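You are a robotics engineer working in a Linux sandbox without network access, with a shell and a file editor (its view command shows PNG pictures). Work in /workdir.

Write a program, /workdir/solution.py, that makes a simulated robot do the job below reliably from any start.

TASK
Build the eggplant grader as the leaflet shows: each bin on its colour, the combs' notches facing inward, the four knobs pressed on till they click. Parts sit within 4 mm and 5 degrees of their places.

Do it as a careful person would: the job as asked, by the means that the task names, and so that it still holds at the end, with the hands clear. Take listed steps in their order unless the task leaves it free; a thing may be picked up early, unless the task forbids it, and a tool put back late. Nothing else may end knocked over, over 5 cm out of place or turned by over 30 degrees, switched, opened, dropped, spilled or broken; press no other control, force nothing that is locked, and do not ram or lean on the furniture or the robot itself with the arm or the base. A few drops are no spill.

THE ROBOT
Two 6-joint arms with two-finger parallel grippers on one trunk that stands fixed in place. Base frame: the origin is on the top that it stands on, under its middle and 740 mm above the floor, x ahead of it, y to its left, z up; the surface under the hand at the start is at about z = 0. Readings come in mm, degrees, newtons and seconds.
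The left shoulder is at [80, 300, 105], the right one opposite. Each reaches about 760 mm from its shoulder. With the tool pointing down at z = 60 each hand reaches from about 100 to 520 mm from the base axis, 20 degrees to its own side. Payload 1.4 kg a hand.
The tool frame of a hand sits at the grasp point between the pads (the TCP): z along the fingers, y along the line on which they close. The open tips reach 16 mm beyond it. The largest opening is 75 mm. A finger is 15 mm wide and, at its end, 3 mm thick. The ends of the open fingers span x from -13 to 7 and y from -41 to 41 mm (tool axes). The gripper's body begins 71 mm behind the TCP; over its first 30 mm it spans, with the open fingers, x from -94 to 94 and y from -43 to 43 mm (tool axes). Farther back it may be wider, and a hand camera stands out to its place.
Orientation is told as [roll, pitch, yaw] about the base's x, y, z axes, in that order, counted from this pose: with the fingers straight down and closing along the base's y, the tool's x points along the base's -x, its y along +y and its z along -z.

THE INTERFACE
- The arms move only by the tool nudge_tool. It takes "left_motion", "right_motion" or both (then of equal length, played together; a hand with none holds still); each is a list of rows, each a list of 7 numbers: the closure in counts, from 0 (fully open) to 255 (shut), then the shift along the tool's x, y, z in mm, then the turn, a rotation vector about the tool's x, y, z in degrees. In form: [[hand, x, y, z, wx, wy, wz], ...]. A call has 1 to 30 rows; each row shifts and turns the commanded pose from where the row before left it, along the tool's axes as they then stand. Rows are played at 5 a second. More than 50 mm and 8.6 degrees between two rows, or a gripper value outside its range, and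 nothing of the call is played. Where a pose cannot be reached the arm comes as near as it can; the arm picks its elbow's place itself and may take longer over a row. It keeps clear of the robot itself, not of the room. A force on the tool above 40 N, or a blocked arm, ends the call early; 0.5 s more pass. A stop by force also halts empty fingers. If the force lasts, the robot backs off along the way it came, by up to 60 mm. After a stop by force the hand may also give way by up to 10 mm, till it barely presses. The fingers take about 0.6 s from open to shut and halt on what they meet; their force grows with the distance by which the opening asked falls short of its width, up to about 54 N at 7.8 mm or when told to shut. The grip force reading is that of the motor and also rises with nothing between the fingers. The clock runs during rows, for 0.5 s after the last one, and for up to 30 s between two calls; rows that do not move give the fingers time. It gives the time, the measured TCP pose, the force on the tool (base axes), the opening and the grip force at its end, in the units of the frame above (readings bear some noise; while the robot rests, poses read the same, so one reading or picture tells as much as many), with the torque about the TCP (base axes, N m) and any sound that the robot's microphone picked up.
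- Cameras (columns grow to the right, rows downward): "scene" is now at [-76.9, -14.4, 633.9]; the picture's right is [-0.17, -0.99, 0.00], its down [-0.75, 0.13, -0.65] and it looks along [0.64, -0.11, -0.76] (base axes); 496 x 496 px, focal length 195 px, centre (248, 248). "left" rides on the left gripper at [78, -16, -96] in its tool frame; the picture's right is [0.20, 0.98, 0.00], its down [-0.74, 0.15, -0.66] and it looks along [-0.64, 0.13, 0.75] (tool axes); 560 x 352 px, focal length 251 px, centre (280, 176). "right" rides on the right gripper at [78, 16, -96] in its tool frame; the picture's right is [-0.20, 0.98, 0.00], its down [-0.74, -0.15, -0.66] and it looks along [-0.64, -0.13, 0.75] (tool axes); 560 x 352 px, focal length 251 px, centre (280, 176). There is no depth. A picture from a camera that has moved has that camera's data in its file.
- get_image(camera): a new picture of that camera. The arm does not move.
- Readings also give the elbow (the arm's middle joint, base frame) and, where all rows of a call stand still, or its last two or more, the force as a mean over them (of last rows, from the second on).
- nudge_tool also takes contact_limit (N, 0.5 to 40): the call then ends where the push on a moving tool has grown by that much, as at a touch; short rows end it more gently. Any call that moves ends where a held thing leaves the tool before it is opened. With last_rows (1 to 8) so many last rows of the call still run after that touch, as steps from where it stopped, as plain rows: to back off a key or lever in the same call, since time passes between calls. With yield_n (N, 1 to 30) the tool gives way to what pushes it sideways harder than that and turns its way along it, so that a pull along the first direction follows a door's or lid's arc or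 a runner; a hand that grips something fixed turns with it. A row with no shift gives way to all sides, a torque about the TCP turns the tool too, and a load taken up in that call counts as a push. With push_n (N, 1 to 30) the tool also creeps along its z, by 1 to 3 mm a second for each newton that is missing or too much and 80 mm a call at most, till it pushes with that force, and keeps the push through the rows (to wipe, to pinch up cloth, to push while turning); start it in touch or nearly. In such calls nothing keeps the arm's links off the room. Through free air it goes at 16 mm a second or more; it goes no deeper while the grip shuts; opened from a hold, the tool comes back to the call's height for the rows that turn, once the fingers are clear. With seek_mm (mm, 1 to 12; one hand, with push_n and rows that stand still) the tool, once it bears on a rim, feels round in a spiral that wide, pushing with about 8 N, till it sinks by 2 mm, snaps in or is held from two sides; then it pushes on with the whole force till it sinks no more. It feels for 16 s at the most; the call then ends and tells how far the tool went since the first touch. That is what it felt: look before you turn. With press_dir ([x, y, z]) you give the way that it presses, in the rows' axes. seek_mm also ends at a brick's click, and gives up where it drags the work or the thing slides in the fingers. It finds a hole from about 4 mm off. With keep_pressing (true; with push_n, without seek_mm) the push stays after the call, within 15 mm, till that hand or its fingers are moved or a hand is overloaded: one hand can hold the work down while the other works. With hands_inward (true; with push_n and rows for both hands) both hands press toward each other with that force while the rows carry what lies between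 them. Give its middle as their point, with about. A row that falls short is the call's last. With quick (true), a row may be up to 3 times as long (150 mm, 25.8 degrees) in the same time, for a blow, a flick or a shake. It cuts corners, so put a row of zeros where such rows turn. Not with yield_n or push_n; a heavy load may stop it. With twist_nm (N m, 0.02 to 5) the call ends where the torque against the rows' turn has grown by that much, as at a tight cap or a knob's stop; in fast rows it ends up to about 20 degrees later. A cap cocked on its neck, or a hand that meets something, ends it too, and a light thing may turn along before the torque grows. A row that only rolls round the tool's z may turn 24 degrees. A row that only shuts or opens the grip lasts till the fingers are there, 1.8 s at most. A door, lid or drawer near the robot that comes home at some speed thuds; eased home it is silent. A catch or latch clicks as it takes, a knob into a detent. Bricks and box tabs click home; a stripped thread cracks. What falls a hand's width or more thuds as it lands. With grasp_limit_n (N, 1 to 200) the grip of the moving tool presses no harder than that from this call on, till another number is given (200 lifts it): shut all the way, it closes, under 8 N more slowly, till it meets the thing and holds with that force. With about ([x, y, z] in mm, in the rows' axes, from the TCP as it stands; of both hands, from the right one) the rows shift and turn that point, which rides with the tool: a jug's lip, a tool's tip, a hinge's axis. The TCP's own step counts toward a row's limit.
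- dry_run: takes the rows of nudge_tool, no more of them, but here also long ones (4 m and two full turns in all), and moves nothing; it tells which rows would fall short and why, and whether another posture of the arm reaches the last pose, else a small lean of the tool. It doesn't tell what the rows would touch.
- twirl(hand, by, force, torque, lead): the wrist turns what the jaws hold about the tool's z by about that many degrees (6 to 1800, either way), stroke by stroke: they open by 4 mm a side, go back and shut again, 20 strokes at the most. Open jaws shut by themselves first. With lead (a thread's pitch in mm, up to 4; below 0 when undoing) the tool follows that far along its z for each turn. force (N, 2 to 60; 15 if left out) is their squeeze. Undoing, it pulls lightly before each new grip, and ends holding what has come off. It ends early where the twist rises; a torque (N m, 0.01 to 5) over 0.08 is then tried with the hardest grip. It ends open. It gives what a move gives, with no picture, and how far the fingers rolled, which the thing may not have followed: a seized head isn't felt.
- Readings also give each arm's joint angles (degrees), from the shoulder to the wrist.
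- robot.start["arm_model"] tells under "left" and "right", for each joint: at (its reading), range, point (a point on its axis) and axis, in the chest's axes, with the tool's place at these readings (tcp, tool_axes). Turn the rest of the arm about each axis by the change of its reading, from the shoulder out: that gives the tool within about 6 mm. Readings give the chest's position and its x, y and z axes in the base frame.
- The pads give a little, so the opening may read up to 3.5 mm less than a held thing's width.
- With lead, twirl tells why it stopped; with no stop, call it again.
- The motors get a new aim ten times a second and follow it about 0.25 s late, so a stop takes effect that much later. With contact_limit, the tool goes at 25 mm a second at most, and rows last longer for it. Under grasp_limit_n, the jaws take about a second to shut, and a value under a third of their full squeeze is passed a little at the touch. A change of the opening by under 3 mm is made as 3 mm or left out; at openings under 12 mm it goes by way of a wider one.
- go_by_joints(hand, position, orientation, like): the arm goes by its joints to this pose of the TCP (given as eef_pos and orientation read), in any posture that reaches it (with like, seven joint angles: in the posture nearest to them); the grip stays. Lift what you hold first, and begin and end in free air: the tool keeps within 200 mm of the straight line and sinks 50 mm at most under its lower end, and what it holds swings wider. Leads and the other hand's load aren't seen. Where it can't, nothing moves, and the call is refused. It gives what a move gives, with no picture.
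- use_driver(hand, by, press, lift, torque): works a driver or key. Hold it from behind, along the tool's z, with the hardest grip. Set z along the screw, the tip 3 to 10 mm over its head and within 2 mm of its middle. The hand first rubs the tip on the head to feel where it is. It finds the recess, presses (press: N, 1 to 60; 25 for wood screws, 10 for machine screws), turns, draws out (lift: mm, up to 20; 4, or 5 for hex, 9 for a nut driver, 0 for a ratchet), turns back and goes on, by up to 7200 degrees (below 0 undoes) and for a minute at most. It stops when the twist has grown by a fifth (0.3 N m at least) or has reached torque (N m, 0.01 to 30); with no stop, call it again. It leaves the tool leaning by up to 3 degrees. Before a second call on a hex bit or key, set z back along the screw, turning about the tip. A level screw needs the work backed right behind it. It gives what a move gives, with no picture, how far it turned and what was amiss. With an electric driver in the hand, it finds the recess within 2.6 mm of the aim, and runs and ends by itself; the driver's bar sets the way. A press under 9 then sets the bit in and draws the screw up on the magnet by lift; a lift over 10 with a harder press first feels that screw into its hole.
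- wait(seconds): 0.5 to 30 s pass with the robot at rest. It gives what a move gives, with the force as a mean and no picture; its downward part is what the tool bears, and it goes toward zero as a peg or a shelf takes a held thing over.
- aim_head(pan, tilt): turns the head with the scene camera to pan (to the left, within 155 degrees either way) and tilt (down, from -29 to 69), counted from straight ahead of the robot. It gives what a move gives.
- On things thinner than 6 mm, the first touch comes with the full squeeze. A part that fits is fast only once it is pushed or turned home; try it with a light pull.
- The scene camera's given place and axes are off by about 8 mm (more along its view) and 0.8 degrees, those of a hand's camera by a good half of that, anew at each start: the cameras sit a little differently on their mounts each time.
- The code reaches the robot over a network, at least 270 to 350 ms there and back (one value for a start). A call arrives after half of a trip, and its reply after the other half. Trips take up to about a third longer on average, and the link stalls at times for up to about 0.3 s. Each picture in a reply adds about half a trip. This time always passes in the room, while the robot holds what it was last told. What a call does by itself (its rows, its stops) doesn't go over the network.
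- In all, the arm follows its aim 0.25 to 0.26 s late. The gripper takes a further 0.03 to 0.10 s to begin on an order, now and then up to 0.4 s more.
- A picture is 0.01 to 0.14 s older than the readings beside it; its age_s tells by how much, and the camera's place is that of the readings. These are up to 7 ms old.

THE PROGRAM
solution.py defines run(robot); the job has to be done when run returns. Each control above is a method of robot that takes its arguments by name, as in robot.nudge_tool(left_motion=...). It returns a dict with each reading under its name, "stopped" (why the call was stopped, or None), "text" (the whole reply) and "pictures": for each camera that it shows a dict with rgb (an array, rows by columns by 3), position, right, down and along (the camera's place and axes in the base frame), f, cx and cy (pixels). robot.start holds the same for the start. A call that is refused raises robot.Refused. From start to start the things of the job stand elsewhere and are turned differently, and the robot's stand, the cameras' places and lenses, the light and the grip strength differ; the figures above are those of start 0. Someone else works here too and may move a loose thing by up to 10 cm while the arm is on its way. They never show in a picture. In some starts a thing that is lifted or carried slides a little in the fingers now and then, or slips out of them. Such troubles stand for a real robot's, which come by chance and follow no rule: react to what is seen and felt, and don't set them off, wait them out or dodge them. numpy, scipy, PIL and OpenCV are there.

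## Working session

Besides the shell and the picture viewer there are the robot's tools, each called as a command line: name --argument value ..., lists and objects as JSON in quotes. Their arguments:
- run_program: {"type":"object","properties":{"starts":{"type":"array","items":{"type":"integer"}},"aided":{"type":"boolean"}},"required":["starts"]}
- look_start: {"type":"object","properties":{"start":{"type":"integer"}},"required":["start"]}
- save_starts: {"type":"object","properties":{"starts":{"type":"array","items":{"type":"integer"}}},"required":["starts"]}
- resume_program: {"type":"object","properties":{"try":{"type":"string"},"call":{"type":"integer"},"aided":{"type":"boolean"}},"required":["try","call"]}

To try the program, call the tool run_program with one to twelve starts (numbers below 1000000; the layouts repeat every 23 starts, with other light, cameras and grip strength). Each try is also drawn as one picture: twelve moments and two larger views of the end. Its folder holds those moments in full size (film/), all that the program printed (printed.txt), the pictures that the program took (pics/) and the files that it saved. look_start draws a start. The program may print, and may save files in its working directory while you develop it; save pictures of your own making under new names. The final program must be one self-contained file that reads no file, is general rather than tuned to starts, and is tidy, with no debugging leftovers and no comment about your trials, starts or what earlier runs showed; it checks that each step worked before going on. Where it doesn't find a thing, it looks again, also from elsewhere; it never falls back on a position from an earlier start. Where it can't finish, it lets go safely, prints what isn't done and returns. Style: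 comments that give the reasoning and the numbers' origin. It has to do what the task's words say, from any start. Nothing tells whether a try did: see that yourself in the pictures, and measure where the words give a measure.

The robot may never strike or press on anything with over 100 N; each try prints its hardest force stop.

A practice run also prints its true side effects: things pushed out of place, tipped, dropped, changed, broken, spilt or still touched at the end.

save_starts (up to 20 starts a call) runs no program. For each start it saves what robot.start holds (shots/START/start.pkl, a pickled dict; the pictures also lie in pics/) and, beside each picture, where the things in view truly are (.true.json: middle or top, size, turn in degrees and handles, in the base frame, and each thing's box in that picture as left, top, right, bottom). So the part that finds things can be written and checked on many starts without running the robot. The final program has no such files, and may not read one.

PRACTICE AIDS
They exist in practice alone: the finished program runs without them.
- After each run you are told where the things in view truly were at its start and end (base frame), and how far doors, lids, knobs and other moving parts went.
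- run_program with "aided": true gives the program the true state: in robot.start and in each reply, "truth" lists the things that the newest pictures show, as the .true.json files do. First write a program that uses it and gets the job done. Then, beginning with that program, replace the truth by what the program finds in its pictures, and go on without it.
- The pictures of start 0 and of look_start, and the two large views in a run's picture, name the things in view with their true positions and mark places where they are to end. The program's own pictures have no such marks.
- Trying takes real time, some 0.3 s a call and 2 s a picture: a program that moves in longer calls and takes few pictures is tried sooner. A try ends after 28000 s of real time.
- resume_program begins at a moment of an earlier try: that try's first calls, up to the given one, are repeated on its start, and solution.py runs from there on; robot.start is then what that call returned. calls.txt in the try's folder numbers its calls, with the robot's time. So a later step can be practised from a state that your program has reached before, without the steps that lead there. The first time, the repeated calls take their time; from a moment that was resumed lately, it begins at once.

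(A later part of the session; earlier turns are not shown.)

```bash
cd /workdir && wc -l dev/p*.py && df -h . | tail -1
```

```text
   193 dev/p10_kin.py
   175 dev/p20_shapes.py
   249 dev/p25_parts.py
   338 dev/p30_vision.py
   192 dev/p40_belief.py
   244 dev/p50_arm.py
   318 dev/p60_world.py
   101 dev/p62_fallen.py
   201 dev/p65_grips.py
   274 dev/p70_plan.py
   209 dev/p80_survey.py
   258 dev/p85_fitter.py
   113 dev/p90_job.py
  2865 total
/dev/vda        252G   15G   68G  18% /
```

```bash
cd /workdir && cat dev/p70_plan.py
```

```text
# ---------------------------------------------------------------------------
# Planning: keeping clear, routes, views and grasps
# ---------------------------------------------------------------------------

FREE_AREA = ((-330, 640), (-570, 480))     # clear of the walls; so is the table around things that lie beyond
TRAVEL_GAP = 15.0                          # mm: more than a moving arm strays from its path
REST = np.array([0.0, -33.0, 104.0, 63.0, 90.0, 0.0])      # the hand drawn in, 260 mm up
JOINT_WEIGHT = np.array([7.0, 7.0, 6.0, 3.5, 3.5, 2.0])    # about the mm that a degree moves the hand

Move = namedtuple("Move", "cost arm grasp alike seat")


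class Planner:
    def __init__(self, world):
        self.world, self.random = world, world.random

    def clearance(self, arm, q, opening=None, ignore=(), floor=0.0, others=None):
        """For joint angles (n, 6): the least distance from the arm and its load to anything, up to 30 mm.

        others: the balls of the other arm, if not as it stands.
        """
        world, q = self.world, np.reshape(q, (-1, 6))
        if len(q) > 200:
            return np.concatenate([self.clearance(arm, part, opening, ignore, floor, others)
                                   for part in np.array_split(q, len(q) // 200 + 1)])
        hand = hand_balls(arm.name, opening or arm.opening())
        if arm.held and arm.held not in ignore:
            load = apply(arm.held.relative(), arm.held.grips.outline)
            hand = np.r_[hand, np.c_[load, np.zeros(len(load))]]
        T, points, axes = arm.chain(q)
        links, in_hand = link_balls(points, axes), placed(T, hand)
        centres = np.concatenate([links[:, 2:, :3], in_hand], 1)
        radii = np.r_[link_balls(*chain(arm.name, REST)[1:])[2:, 3] + 8, hand[:, 3] + 4 * (hand[:, 3] > 0)]
        bodies = [(t.shape, t.pose()) for t in world.known() if t.parent is not arm and t not in ignore]
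        hulls = [apply(T, shape.hull()) for shape, T in bodies]
        area = np.array(FREE_AREA, float).T
        for t in world.known():
            if t.confirmed and not t.parent and t.name != "leaflet":
                corners = apply(t.pose(), t.shape.hull())[:, :2]
                area = np.array([np.minimum(area[0], corners.min(0) - 65), np.maximum(area[1], corners.max(0) + 65)])
        inside = np.minimum(centres[..., :2] - area[0], area[1] - centres[..., :2]).min(-1)
        above = centres[..., 2] - floor * (np.arange(len(radii)) > 2)      # the upper arm cannot rise
        room = np.minimum(np.minimum(above, inside) - radii, 30.0)
        for (shape, T), hull in zip(bodies, hulls):
            low, high = hull.min(0), hull.max(0)
            near = np.nonzero(centres[..., 2] - radii < high[2] + 30)
            some, reach = centres[near], radii[near[1]] + 30
            rows = ((some[:, :2] > low[:2] - reach[:, None]) & (some[:, :2] < high[:2] + reach[:, None])).all(1)
            near, reach = (near[0][rows], near[1][rows]), reach[rows]
            room[near] = np.minimum(room[near], shape.distance(apply(inv(T), some[rows]), reach) - reach + 30)
        own = np.linalg.norm(in_hand[:, ::3, None] - links[:, None, :6, :3], axis=3) - hand[::3, 3, None] - links[:, None, :6, 3]
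        body = np.minimum(own.min((1, 2), initial=99) - 5, (world.stand.distance(centres, radii + 55) - radii).min(1))
        # The robot keeps clear of itself by a coarser model, which begins to refuse poses some 20 mm out.
        body = np.maximum(body - 20, np.minimum(body, 2 + body / 10))
        others = world.other(arm).balls() if others is None else others
        others = others[(others[:, 3] > 0) | (np.arange(len(others)) % 4 == 0)]
        rows = (radii > 0) | (np.arange(len(radii)) % 4 == 0)
        apart = cdist(centres[:, rows].reshape(-1, 3), others[:, :3]) - others[:, 3]
        apart = apart.min(1).reshape(len(q), rows.sum()) - radii[rows]
        return np.min([room.min(1), body, apart.min(1) - 10], 0)

    # --- routes

    def route(self, arm, goal, floor):
        """Corners of a path in joint space that keeps clear, or None.  It may begin and end in a tight spot."""
        start = arm.joints()
        ends = fk(arm.name, [start, goal])[:, :3, 3]
        tight = self.clearance(arm, [start, goal], floor=floor)
        if self.clearance(arm, goal, floor=-10) < 0:
            return None

        def free(q):
            far = cdist(fk(arm.name, q)[:, :3, 3], ends)
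            return self.clearance(arm, q, floor=floor) >= np.minimum(TRAVEL_GAP, (tight - 2 + 0.2 * far).min(1))

        def passable(a, b):
            q = np.linspace(a, b, int(sweep(arm.name, a, b) / 9) + 3)
            return free(q[2::5]).all() and free(q).all()

        if passable(start, goal):
            return [goal]
        for count, width in ((60, 1.0), (250, 2.0)):
            nodes = start + self.random.uniform(-0.4, 1.4, (count, 1)).clip(0, 1) * (goal - start)
            nodes[:, 1:4] += self.random.uniform(0, 0.9, (count, 1)) * (REST - nodes)[:, 1:4]
            nodes += width * self.random.normal(size=(count, 6)) * [4, 4, 4, 6, 6, 8]
            nodes = nodes[joint_room(nodes) > 2]
            nodes = np.r_[[start, goal], nodes[self.clearance(arm, nodes, floor=floor) > TRAVEL_GAP + 5]]
            lengths = cdist(nodes * JOINT_WEIGHT, nodes * JOINT_WEIGHT) + 60
            lengths[0, 1] = lengths[1, 0] = np.inf
            checked = set()
            for _ in range(count):                 # only the edges of the shortest path so far are checked
                before, path = dijkstra(lengths, indices=0, return_predecessors=True)[1], [1]
                while before[path[0]] >= 0:
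                    path.insert(0, before[path[0]])
                if len(path) == 1:
                    break
                for a, b in zip(path, path[1:]):
                    if (a, b) not in checked and not passable(nodes[a], nodes[b]):
                        lengths[a, b] = lengths[b, a] = np.inf
                        break
                    checked.add((a, b))
                else:
                    return list(nodes[path[1:]])
        return None

    def way_out(self, arm, T, least):
        """The tool pose straight above T, by least or more, from which the arm can best travel."""
        heights = least + np.arange(0, 90, 10.0)
        q = arm.solve(np.array([raised(T, height) for height in heights]))
        count = max(int(np.cumprod(joint_room(q) > 1).sum()), 1)
        room = self.clearance(arm, np.nan_to_num(q[:count]))
        return raised(T, heights[np.argmax(np.minimum(room, TRAVEL_GAP + 3) - 0.02 * heights[:count])])

    # --- views

    def _clear_ones(self, arm, q, **options):
        q = q[(joint_room(q) > 4) & (np.abs(q[:, 0]) < 100)]
        return q[self.clearance(arm, q, **options) >= TRAVEL_GAP + 5] if len(q) else q

    def views(self, arm, target, distances, unlike=(), **options):
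        """Joint angles, in the clear, at which the target lies in the picture's free half, beyond the fingers.

        unlike: places of cameras from which these have to be well apart, as seen from the target.
        """
        count, picture = 5000, arm.picture
        pixels = self.random.uniform([picture.centre[0] - 110, 50], [picture.centre[0] + 110, 130], (count, 2))
        cameras = np.tile(np.eye(4), (count, 1, 1))
        cameras[:, :3, :3] = Rotation.from_quat(self.random.normal(size=(count, 4))).as_matrix()
        sight = np.einsum("nij,nj->ni", cameras[:, :3, :3], unit(picture.rays(pixels)))
        cameras[:, :3, 3] = target - sight * self.random.uniform(*distances, (count, 1))
        new = (sight @ unit(target - np.reshape(unlike, (-1, 3))).T < np.cos(np.radians(32))).all(1)
        return self._clear_ones(arm, arm.solve(cameras[new & (sight[:, 2] < -0.1)] @ inv(arm.lens())), **options)

    def blur(self, eye, thing, ends):
        """For each (point, other thing): how unsure a picture leaves the point's place on the other (3 x 3)."""
        world = self.world
        outline = world.outline(eye, [thing] + list({other for _, other in ends if other}))
        known = np.diag(spread(4, 4, 3, 3) ** -2)
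        well_inside = eye.picture.inside(outline.pixels, 25)      # the view will not be just as planned

        def unsure(what, frame):
            rows = (outline.body == world.numbers([what])[0]) & well_inside
            return np.linalg.inv(outline.information(rows, frame) + known)[:3, :3]

        frames = [inv(eye.camera()) @ pose(apply(thing.pose(), point)) for point, _ in ends]
        return np.array([unsure(thing, frame) + (unsure(other, frame) if other else 0)
                         for frame, (_, other) in zip(frames, ends)])

    def best_views(self, arm, targets, distances, thing, ends, besides=None, **options):
        """Views of these targets; first those that add most to what the camera besides shows of the ends."""
        given = np.linalg.inv(self.blur(besides, thing, ends)) if besides else 0

        def rated(q):
            with arm.imagined_at(q):
                unsure = np.linalg.inv(np.linalg.inv(self.blur(arm, thing, ends)) + given)
            way = np.linalg.norm((q - arm.joints()) * JOINT_WEIGHT)
            return np.einsum("nii,i->", unsure, [1, 1, 0.4]) * (1 + way / 1500), tuple(q)

        views = np.concatenate([self.views(arm, target, distances, **options) for target in targets])
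        best = sorted(map(rated, self.random.permutation(views)[:50 if besides else 30]))
        for width in (5.0, 3.0) if besides and best else ():
            near = np.repeat([q for _, q in best[:3]], 20, axis=0) + self.random.normal(0, width, (20 * len(best[:3]), 6))
            best = sorted(best + list(map(rated, self.random.permutation(self._clear_ones(arm, near, **options))[:18])))
        return [np.array(q) for _, q in best]

    # --- grasps

    def _strain(self, arm, tools, lift):
        """A cost for working at these tool poses, by the nearness of joint stops; infinite if out of reach."""
        room = np.min([joint_room(arm.solve(T)) for T in (tools, backed(tools), raised(tools, lift))], 0)
        return np.where(room > 3, 2 * ramp(room, 18, 3) ** 2, np.inf)

    def _crowding(self, arm, tools, part, opening, least=2.0):
        """A cost for the nearness of other things to the hand, at these poses and on the way there."""
        q = arm.solve(np.array([backed(tools, back) for back in (0, 20, BACK_OFF)]))
        with self.world.other(arm).imagined_at(REST):
            others = self.world.other(arm).balls()[:3]
        room = self.clearance(arm, q, opening, [part], floor=-8, others=others).reshape(3, -1).min(0)
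        balls = hand_balls(arm.name, opening)
        lowest = (placed(tools, balls)[..., 2] - 1.2 * balls[:, 3]).min(1)
        return np.where((room > least) & (lowest > 0.5), 2 * ramp(room, 9, 2) + 3 * np.maximum(2 - room, 0), np.inf)

    def _costs(self, arm, part, T, seat):
        """Costs [alike, grasp] of taking a part from T to a seat, the things around left aside."""
        grips = part.grips
        there = seat.pose() @ grips.alike[:, None] @ grips.poses
        # A rod that was taken from one side and is put down from the other has its fingers askew.
        askew = (there[..., 2, 1] / 0.6) ** 2 + np.where(there[..., 2, 2] > -0.5, np.inf, 0)
        return grips.costs + self._strain(arm, T @ grips.poses, 35) + self._strain(arm, there, seat.lift) + askew

    def ease(self, part, T, seat):
        return min(self._costs(arm, part, T, seat).min() for arm in self.world.arms)

    def direct(self, part, T, seat, failures=()):
        """The cheapest Move that takes a part from T to a seat in one grasp, or None.

        It avoids grasps that have failed.  Each time that there was none, the fingers may crowd the neighbours more.
        """
        grips, moves, least = part.grips, [], max(2.0 - 2 * failures.count(None), -4.0)
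        for arm in self.world.arms:
            costs = self._costs(arm, part, T, seat)
            for grasp in (failed.grasp for failed in failures if failed and failed.arm is arm):
                costs += 3 * np.exp(-np.linalg.norm(grips.poses[:, :3, :3] - grasp[:3, :3], axis=(1, 2)) ** 2 / 0.2)
            usable = np.argsort(costs.min(0))[:min(np.isfinite(costs.min(0)).sum(), 250)]
            if not len(usable):
                continue
            costs = costs[:, usable] + self._crowding(arm, T @ grips.poses[usable], part, grips.wide, least)
            best = np.argsort(costs, axis=None)[:min(np.isfinite(costs).sum(), 250)]
            if not len(best):
                continue
            alike, grasp = np.unravel_index(best, costs.shape)
            there = seat.pose() @ grips.alike[alike] @ grips.poses[usable[grasp]]
            total = costs[alike, grasp] + self._crowding(arm, there, part, grips.loose)
            k = total.argmin()
            if np.isfinite(total[k]):
                moves.append(Move(total[k], arm, grips.poses[usable[grasp[k]]], grips.alike[alike[k]], seat))
        return min(moves, key=lambda move: move.cost, default=None)

    def free_spots(self, part, count=400):
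        """Seats for a part on the table, with room around."""
        world, height = self.world, -part.shape.low[2]
        spots = np.array([flat(*v, height) for v in self.random.uniform([110, -480, 0], [540, 380, 360], (count, 3))])
        points = placed(spots, part.grips.outline)
        room = np.min([shape.distance(apply(inv(T), points), 40).min(1) for shape, T in
                       [(t.shape, t.pose()) for t in world.known() if t is not part] + [(world.stand, np.eye(4))]], 0)
        room = np.minimum(room, (np.array(FREE_AREA)[:, 1] - 30 - points[..., :2]).min((1, 2)))
        return [Seat([part], None, T, 0.0, [((0, 0, 0), None)], (12.0, 12.0))
                for T in spots[(room > 25) & (points[..., 0].min(1) > 40)]]

    def put_down_spot(self, arm):
        """The nearest good Seat on the table for what the arm holds, or None."""
        part, spots = arm.held, self.free_spots(arm.held, 1500)
        balls = hand_balls(arm.name, part.grips.loose)
        for spot in spots:                 # the fingers may reach below it
            drop = max(1.5 - placed(spot.T @ inv(part.relative()), balls)[:, 2].min(), 0)
            spot.T, spot.falls = raised(spot.T, drop), drop > 0
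        tools = np.reshape([spot.T for spot in spots], (-1, 4, 4)) @ inv(part.relative())
        costs = self._strain(arm, tools, 35) + np.linalg.norm(tools[:, :3, 3] - arm.pose()[:3, 3], axis=1) / 200
        return next((spots[k] for k in np.argsort(costs)[:30] if np.isfinite(costs[k])
                     and np.isfinite(self._crowding(arm, tools[[k]], part, part.grips.loose))), None)

    def tip(self, part):
        """A Move that rolls a toppled part past its point of balance (45 degrees) and lets it fall on its foot."""
        T, options = part.pose(), []
        for spot in self.free_spots(part):
            tilt, drop = self.random.uniform([10, 1], [36, 10])
            spot.T, spot.falls = spot.T @ pose(R=rot("y", -tilt)), True
            spot.T = raised(spot.T, drop - apply(spot.T, part.shape.hull())[:, 2].min())
            options.append((self.ease(part, T, spot) + tilt / 15 + drop / 3, spot))
        moves = (self.direct(part, T, spot, part.failures) for _, spot in sorted(options, key=lambda pair: pair[0])[:60])
        return next(filter(None, moves), None)

    def move(self, part, seat):
        """The next Move toward a seat: there, or to a spot on the table from which it can be taken anew."""
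        if part.toppled():
            return self.tip(part)
        T = part.pose()
        best = self.direct(part, T, seat, part.failures)
        if best and best.cost < 6:
            return best

        def promise(spot):
            return self.ease(part, T, spot) + self.ease(part, spot.pose(), seat)

        spots = self.free_spots(part, 3000 if len(part.grips.alike) < 3 else 100)
        for hope, k in sorted((promise(spot), k) for k, spot in enumerate(spots))[:12]:
            if best and hope + 4 > best.cost:
                break
            first, second = self.direct(part, T, spots[k], part.failures), self.direct(part, spots[k].pose(), seat)
            if first and second and (not best or first.cost + second.cost + 4 < best.cost):
                best = first._replace(cost=first.cost + second.cost + 4)
        return best
```

```bash
cd /workdir && cat dev/p85_fitter.py dev/p90_job.py
```

```text
# ---------------------------------------------------------------------------
# Picking a part up and putting it into its seat
# ---------------------------------------------------------------------------

class Fitter:
    def __init__(self, world, planner, scout):
        self.world, self.planner, self.scout = world, planner, scout

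    def install(self, part, seat):
        """Bring a part to its seat, or else a step nearer to it."""
        move = None
        try:
            for thing in (seat.parent.root(), part):
                if thing.missed:
                    self.scout.find_again(thing)
            move = self.planner.move(part, seat)
            if not move:
                part.forget()                      # it may not even be what it was taken for
                raise Mishap(f"no way to take the {part.name} to its place")
            if self.pick(part, move):
                self.put(part, move.arm, move.seat)
        except Mishap:
            part.failures.append(move)
            raise

    def inspect(self, seats, votes=None):
        """Look the seats over till the pictures agree, and empty those whose part is not in place.

        votes: what earlier pictures told of each.  Where a click was heard, that tells it better than any.
        """
        def undecided(seat):
            return abs(sum(votes[seat])) < (2 if -1 in votes[seat] else 1)

        votes = {seat: (votes or {}).get(seat, []) for seat in seats if not seat.clicks}
        self.world.at_work = [seat.parent.root() for seat in seats[:1]]
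        for seat in list(votes) * 3:
            eye = undecided(seat) and self.scout.look_at(apply(seat.pose(), seat.part.shape.hull()).mean(0), seat.part)
            for other in filter(undecided, votes) if eye else ():
                votes[other].append(self.world.verdict(eye, other.part, other))
        for seat in votes:
            if sum(votes[seat]) < 0:
                print(f"the {seat.part.name} is not in its place")
                seat.part.forget()
                seat.part = None
            else:
                seat.part.missed = False

    def free_hands(self):
        """Put down on the table what a hand still holds, or note that it is gone."""
        for arm in self.world.arms:
            part = arm.held
            if part and arm.gripping():
                arm.lift = part.grips.weight
                arm.go(self.planner.way_out(arm, arm.pose(), 25), step=5, free=False)
                spot = self.planner.put_down_spot(arm)
                if not spot:
                    raise Mishap(f"no room to put the {part.name} down")
                self.put(part, arm, spot)
                part.forget()                      # it may not be the way up that it is believed to be
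            elif part:
                part.forget()
                arm.held, arm.lift = None, 0.0
                arm.open_to(part.grips.wide)
                arm.go(self.planner.way_out(arm, arm.pose(), 25), free=False)

    def pick(self, part, move):
        """Take a part and lift it.  False if it turned out to lie elsewhere."""
        world, scout, arm, grips = self.world, self.scout, move.arm, part.grips
        world.at_work = [part]
        scout.rest(world.other(arm))
        arm.open_to(grips.wide)
        planned = part.pose()
        scout.travel(arm, arm.solve(backed(planned @ move.grasp)))
        for back in (22, 8):
            world.look(arm)
            shift, angle = gap(part.pose(), planned)
            if part.missed or shift > 12 or angle > 6 and part.period > 1:
                return False
            there = arm.go(backed(part.pose() @ move.grasp, back), step=6)
            if not there:
                break
        if not there or arm.settle(part.pose() @ move.grasp, 1.0) > 4:
            arm.go(backed(arm.pose()), step=6, free=False)
            raise Mishap(f"the hand does not get to the {part.name}")
        arm.open_to(0)
        if not max(grips.width - 5, 0.8) < arm.width < grips.width + 2:
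            arm.open_to(grips.wide)
            part.forget()
            arm.go(backed(arm.pose()), step=6)
            raise Mishap(f"the fingers missed the {part.name}")
        self._take_hold(arm, part, move)
        arm.lift = grips.weight
        arm.go(self.planner.way_out(arm, arm.pose(), 30), step=6, free=False)
        world.look(arm)
        return True

    def _take_hold(self, arm, part, move):
        """Believe that the part goes with the hand, squared up between the pads."""
        part.attach(arm, inv(move.alike))
        arm.held, arm.held_width, grasp, part.fallen = part, arm.width, move.alike @ move.grasp, False
        part.loosen([0.5, 3, 0.5, 2, 0.7, 2])

        def off(x):
            T = part.relative(x) @ grasp
            return np.r_[apply(T, PINCH * UP)[1] / 0.3, T[[0, 2], 1] / np.radians(0.7)]

        self.world.belief.require(off, part.block)

    def _tool_for(self, part, seat, miss):
        return seat.missed_by(miss) @ inv(part.relative())

    def _post_watcher(self, arm, part, seat):
        """Bring the other hand's camera to where it best shows what the arm's own cannot."""
        watcher, planner = self.world.other(arm), self.planner
        now, sunk = arm.joints(), seat.stages()[0].sunk
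        home = self._tool_for(part, seat, 0 * sunk)
        busy = [arm.balls()]
        for T in (home, backed(home)):
            with arm.imagined_at(np.where(np.isnan(arm.solve(T)), now, arm.solve(T))):
                busy.append(arm.balls())
        ends = apply(seat.pose(), seat.points()) + (seat.depth if len(seat.ends) == 1 else 0) * UP
        size = np.ptp(ends, axis=0).max()
        watcher.open_to(15)
        with arm.imagined_at(arm.solve(self._tool_for(part, seat, sunk + 3 * UP))):
            views = planner.best_views(watcher, [ends.mean(0), ends[0], ends[-1]], (135 + 0.2 * size, 260 + 0.4 * size),
                                       part, seat.ends, arm, others=np.concatenate(busy))
        if not self.scout.visit(watcher, views):
            return []
        # The end that shows better goes in first.
        blur = planner.blur(watcher, part, seat.ends)[:, 0, 0]
        seat.ends = [seat.ends[k] for k in np.argsort(blur)]
        return [watcher]

    def put(self, part, arm, seat):
        world = self.world
        world.at_work = [part] + seat.takers()
        clicks = world.clicks
        for _ in range(3):
            eyes = self._approach(part, arm, seat)
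            if self._insert(part, arm, seat, eyes[0]) and self._seat(part, arm, seat):
                break
            arm.go(self.planner.way_out(arm, arm.pose(), seat.depth + 15), step=5, free=False)
            part.loosen(2 * SLIP)
        else:
            raise Mishap(f"the {part.name} does not go into its place")
        if seat.clicks and world.clicks == clicks:
            self._press(part, arm, seat)
        self._let_go(part, arm, seat)
        for eye in eyes[::-1]:
            world.look(eye)
        votes = [world.verdict(eye, part, seat) for eye in eyes if seat.parent and not seat.clicks]
        arm.go(self.planner.way_out(arm, arm.pose(), 0), free=False)
        if seat.parent:
            seat.part = part
            self.inspect([seat], {seat: votes})

    def _approach(self, part, arm, seat):
        """Bring the part close over its seat.  Gives the cameras that watch it, the better one first."""
        world = self.world
        above = self._tool_for(part, seat, seat.stages()[0].hover[:1] * [0, 0, 1])
        self.scout.travel(arm, arm.solve(self.planner.way_out(arm, above, 16)))
        world.look(arm)
        eyes = ([] if seat.roomy else self._post_watcher(arm, part, seat)) + [arm]
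        for eye in eyes[:-1]:
            world.look(eye)
        arm.go(self._tool_for(part, seat, seat.stages()[0].hover + 6 * UP), step=5)
        for eye in eyes[::-1]:
            world.look(eye)
        return eyes

    def _insert(self, part, arm, seat, eye):
        """Get each end of the part into its opening; false if that fails.

        The wrist is too soft to slide a part about on a rim, so one that lands there is lifted and aimed anew.
        """
        stages = seat.stages()
        hunts = [Hunt(stage.window) for stage in stages]
        end = 0
        for _ in range(9):
            stage, aside = stages[end], np.zeros((len(seat.ends), 3))
            aside[end:, :2] = hunts[end].aim()
            if end and seat.slide:
                arm.go(self._tool_for(part, seat, stage.hover + aside), step=2.5, free=False)
            else:
                self._hover(part, arm, seat, end, stage.hover + aside, eye)
            # The arm gives about 1 mm to the newton, so these few millimetres press only lightly.
            arm.go(self._tool_for(part, seat, stage.sunk + aside), step=2.5, free=False)
            self._touched(part, seat)
            self.world.look(eye)
            if part.missed:
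                return False
            done = seat.ends_in(part.pose())
            if done == len(seat.ends):
                return True
            done = min(done, len(stages) - 1)
            if done == end:
                hunts[end].failed((seat.miss(part.pose()) - stage.hover)[end, :2])
            end = done
        return False

    def _hover(self, part, arm, seat, end, miss, eye):
        """Hold one end right over its opening.  Friction stops the joints a little differently each time."""
        looked = False
        for count in range(14):
            off = (seat.miss(part.pose()) - miss)[end]
            if max(np.hypot(*off[:2] / seat.window), abs(off[2]) / 3) > 0.4 + 0.03 * count:
                arm.go(self._tool_for(part, seat, miss), step=4)
                looked = False
            elif looked or not seat.parent:
                return
            else:
                self.world.look(eye)
                looked = True

    def _touched(self, part, seat):
        part.loosen(PIVOT)
        for taker in seat.takers():
            taker.loosen(taker.give)

    def _seat(self, part, arm, seat):
        """Lower the part all the way, in the middle of its play.  False if the hand stays too high for that.

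        An end on a rim would keep the part's middle up by half the depth, however it turns in the fingers.
        """
        arm.go(self._tool_for(part, seat, np.zeros((1, 3))), step=3, free=False)
        if np.abs(seat.miss(part.pose())).max() > 1.5:
            arm.go(self._tool_for(part, seat, 2.5 * UP[None]), step=3)
        arm.lift = 0.0
        arm.go(self._tool_for(part, seat, np.zeros((1, 3))), step=3, free=False)
        if seat.miss(part.pose())[:, 2].mean() < max(0.38 * seat.depth, 3.8):
            return True
        arm.lift = part.grips.weight
        return False

    def _press(self, part, arm, seat):
        """Press ever harder till it clicks.  Friction takes a sixth, so the last step stays under the stop at 40 N."""
        clicks, home = self.world.clicks, self._tool_for(part, seat, np.zeros((1, 3)))
        for force in (16, 22, 28, 34, 39, 43):
            arm.lift = -force
            if not arm.go(home, free=False) or self.world.clicks > clicks:
                break
        arm.lift = 0.0
        arm.go(home, free=False)
        if self.world.clicks == clicks:
            raise Mishap(f"the {part.name} does not click")

    def _let_go(self, part, arm, seat):
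        arm.held = None
        arm.open_to(part.grips.loose)
        self._touched(part, seat)
        part.attach(seat.parent)
        part.loosen(spread(1.0, 1.5, 2.0, 0.5))          # it settles as the fingers open
        part.rests_at(seat.relative(), seat.window[0])
        if seat.falls:
            part.forget()
        arm.go(backed(arm.pose(), 30), step=6)


# ---------------------------------------------------------------------------
# The job
# ---------------------------------------------------------------------------

class Job:
    def __init__(self, robot):
        self.world = world = World(robot)
        self.planner = Planner(world)
        self.scout = Scout(world, self.planner)
        self.fitter = Fitter(world, self.planner, self.scout)

        # Big things come first: what is found is masked in the search for the rest.
        self.leaflet = world.add(Thing, "leaflet", leaflet_shape(), grain=6, period=360)
        self.base = world.add(Thing, "base", base_shape(), grain=6, period=360)
        self.base.give = spread(0.6, 0, 0, 0.2)
        grips = bin_grips(bin_shape("red"))
        self.bins = [world.add(Part, f"{colour} bin", bin_shape(colour), grips, colour, grain=5) for colour in CELLS]
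        holder = world.add(Thing, "comb holder", holder_shape(), period=360)
        self.combs = []
        for colour, T in (("green", flat(-27, 0, 0, HOLDER_FLOOR)), ("white", flat(27, 0, 180, HOLDER_FLOOR))):
            shape = comb_shape(colour)
            self.combs.append(world.add(Part, f"{colour} comb", shape, comb_grips(shape, colour), colour))
            self.combs[-1].put(holder, T, [0.8, 2, 0.2, 0.2, 0.3, 0.4])
            self.combs[-1].give = np.array([0.4, 0.4, 0.05, 0.05, 1.2, 0.2])       # it rocks in its slot
        rack = world.add(Thing, "rod rest", rack_shape(), grain=3, period=360)
        grips = rod_grips(rod_shape())
        self.rods = [world.add(Part, "rod", rod_shape(), grips, grain=3) for _ in RACK_SLOTS]
        for rod, x in zip(self.rods, RACK_SLOTS):
            rod.put(rack, pose((x, 0, RACK_HEIGHT)), [0.4, 1, 0.2, 0.1, 0.1, 0.2])
        grips = keeper_grips(keeper_shape())       # shadows look like a keeper bar, so it needs more proof
        self.keepers = [world.add(Part, "keeper bar", keeper_shape(), grips, topples=True, grain=3.5, proof=0.76)
                        for _ in range(2)]
        grips = knob_grips(knob_shape())
        self.knobs = [world.add(Part, "knob", knob_shape(), grips, topples=True, grain=2.5, period=1) for _ in range(4)]

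    def prepare(self):
        world, scout = self.world, self.scout
        for arm in world.arms:             # straight up and back from the table
            arm.run_through([REST])
        scout.overview(0.65)
        for thing in (self.leaflet, self.base):
            if not thing.found():
                raise Mishap(f"the {thing.name} is not to be seen")
            thing.confirmed = True
        for arm in world.arms:
            scout.tune(arm, self.base)
        world.look(world.head)
        scout.survey()

    def build(self):
        """The leaflet's steps.  The bins are looked over again before the rods shut them in."""
        bins = self.bin_seats()
        for seats in (bins, bins + self.comb_seats(), self.rod_seats(), self.keeper_seats(), self.knob_seats()):
            for _ in range(3):
                self.fill(seats)
                self.fitter.inspect(seats)
                if all(seat.part for seat in seats):
                    break
            else:
                self.fill(seats)

    def fill(self, seats):
        """Fill the empty seats, and deal with whatever goes wrong on the way."""
        for _ in range(12 + 3 * len(seats)):
            if all(seat.part for seat in seats):
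                return
            try:
                self.fitter.free_hands()
                for thing in self.world.things:
                    if thing.anchor is None:
                        self.scout.find_again(thing)
                self.fitter.install(*self.next_step(seats))
            except Mishap as mishap:
                print(f"{mishap}; trying anew")
        if not all(seat.part for seat in seats):
            raise Mishap("too many tries have failed")

    def next_step(self, seats):
        """The first empty seat and its part; but of parts that are all alike, a fallen one or else the easiest."""
        empty = [seat for seat in seats if not seat.part]
        empty = [seat for seat in empty if seat.parts == empty[0].parts]
        parts = [part for part in empty[0].parts if part not in [seat.part for seat in seats]]
        ease = np.array([[self.planner.ease(part, part.pose(), seat) for seat in empty] for part in parts]).clip(0, 20)
        rows, columns = linear_sum_assignment(ease)
        delay = np.array([12 * len(part.failures) - 40 * (part.fallen and None not in part.failures) for part in parts])
        k = (ease[rows, columns] + delay[rows]).argmin()
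        return parts[rows[k]], empty[columns[k]]

    def bin_seats(self):
        """From the far end on: each is held by the wall that faces the cells still empty."""
        base = self.base
        store = np.mean([part.pose()[:3, 3] for part in self.bins], 0)
        ends = [((0, y, 0), base) for y in (-BIN_FOOT[1], BIN_FOOT[1])]
        return [Seat([part], base, flat(CELLS[part.colour], 0, 0, BOARD), RIB_HEIGHT, ends, (2.5, 2.5), lift=BIN_HEIGHT + 15)
                for part in self.bins[::1 if apply(inv(base.pose()), store)[0] > 0 else -1]]

    def comb_seats(self):
        ends = [((0, y, 0), self.base) for y in (-90, 90)]
        return [Seat([part], self.base, flat(side * SLOT, 0, 90 + 90 * side, BOARD), RAIL_TOP - BOARD, ends, (1.0, 3.0), 2.5)
                for part, side in zip(self.combs, (-1, 1))]

    def rod_seats(self):
        return [RodSeat(self.rods, self.base, self.combs, number) for number in range(4)]

    def keeper_seats(self):
        return [Seat(self.keepers, comb, pose(COMB_TOP[comb.colour] * UP), PIN_LENGTH, [((0, y, 0), comb) for y in (-PIN, PIN)])
                for comb in self.combs]

    def knob_seats(self):
        return [Seat(self.knobs, comb, pose((0, y, COMB_TOP[comb.colour] + KEEPER_HEIGHT)), PIN_LENGTH - KEEPER_HEIGHT,
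                     [((0, 0, 0), comb)], clicks=True) for comb in self.combs for y in (-PIN, PIN)]
```

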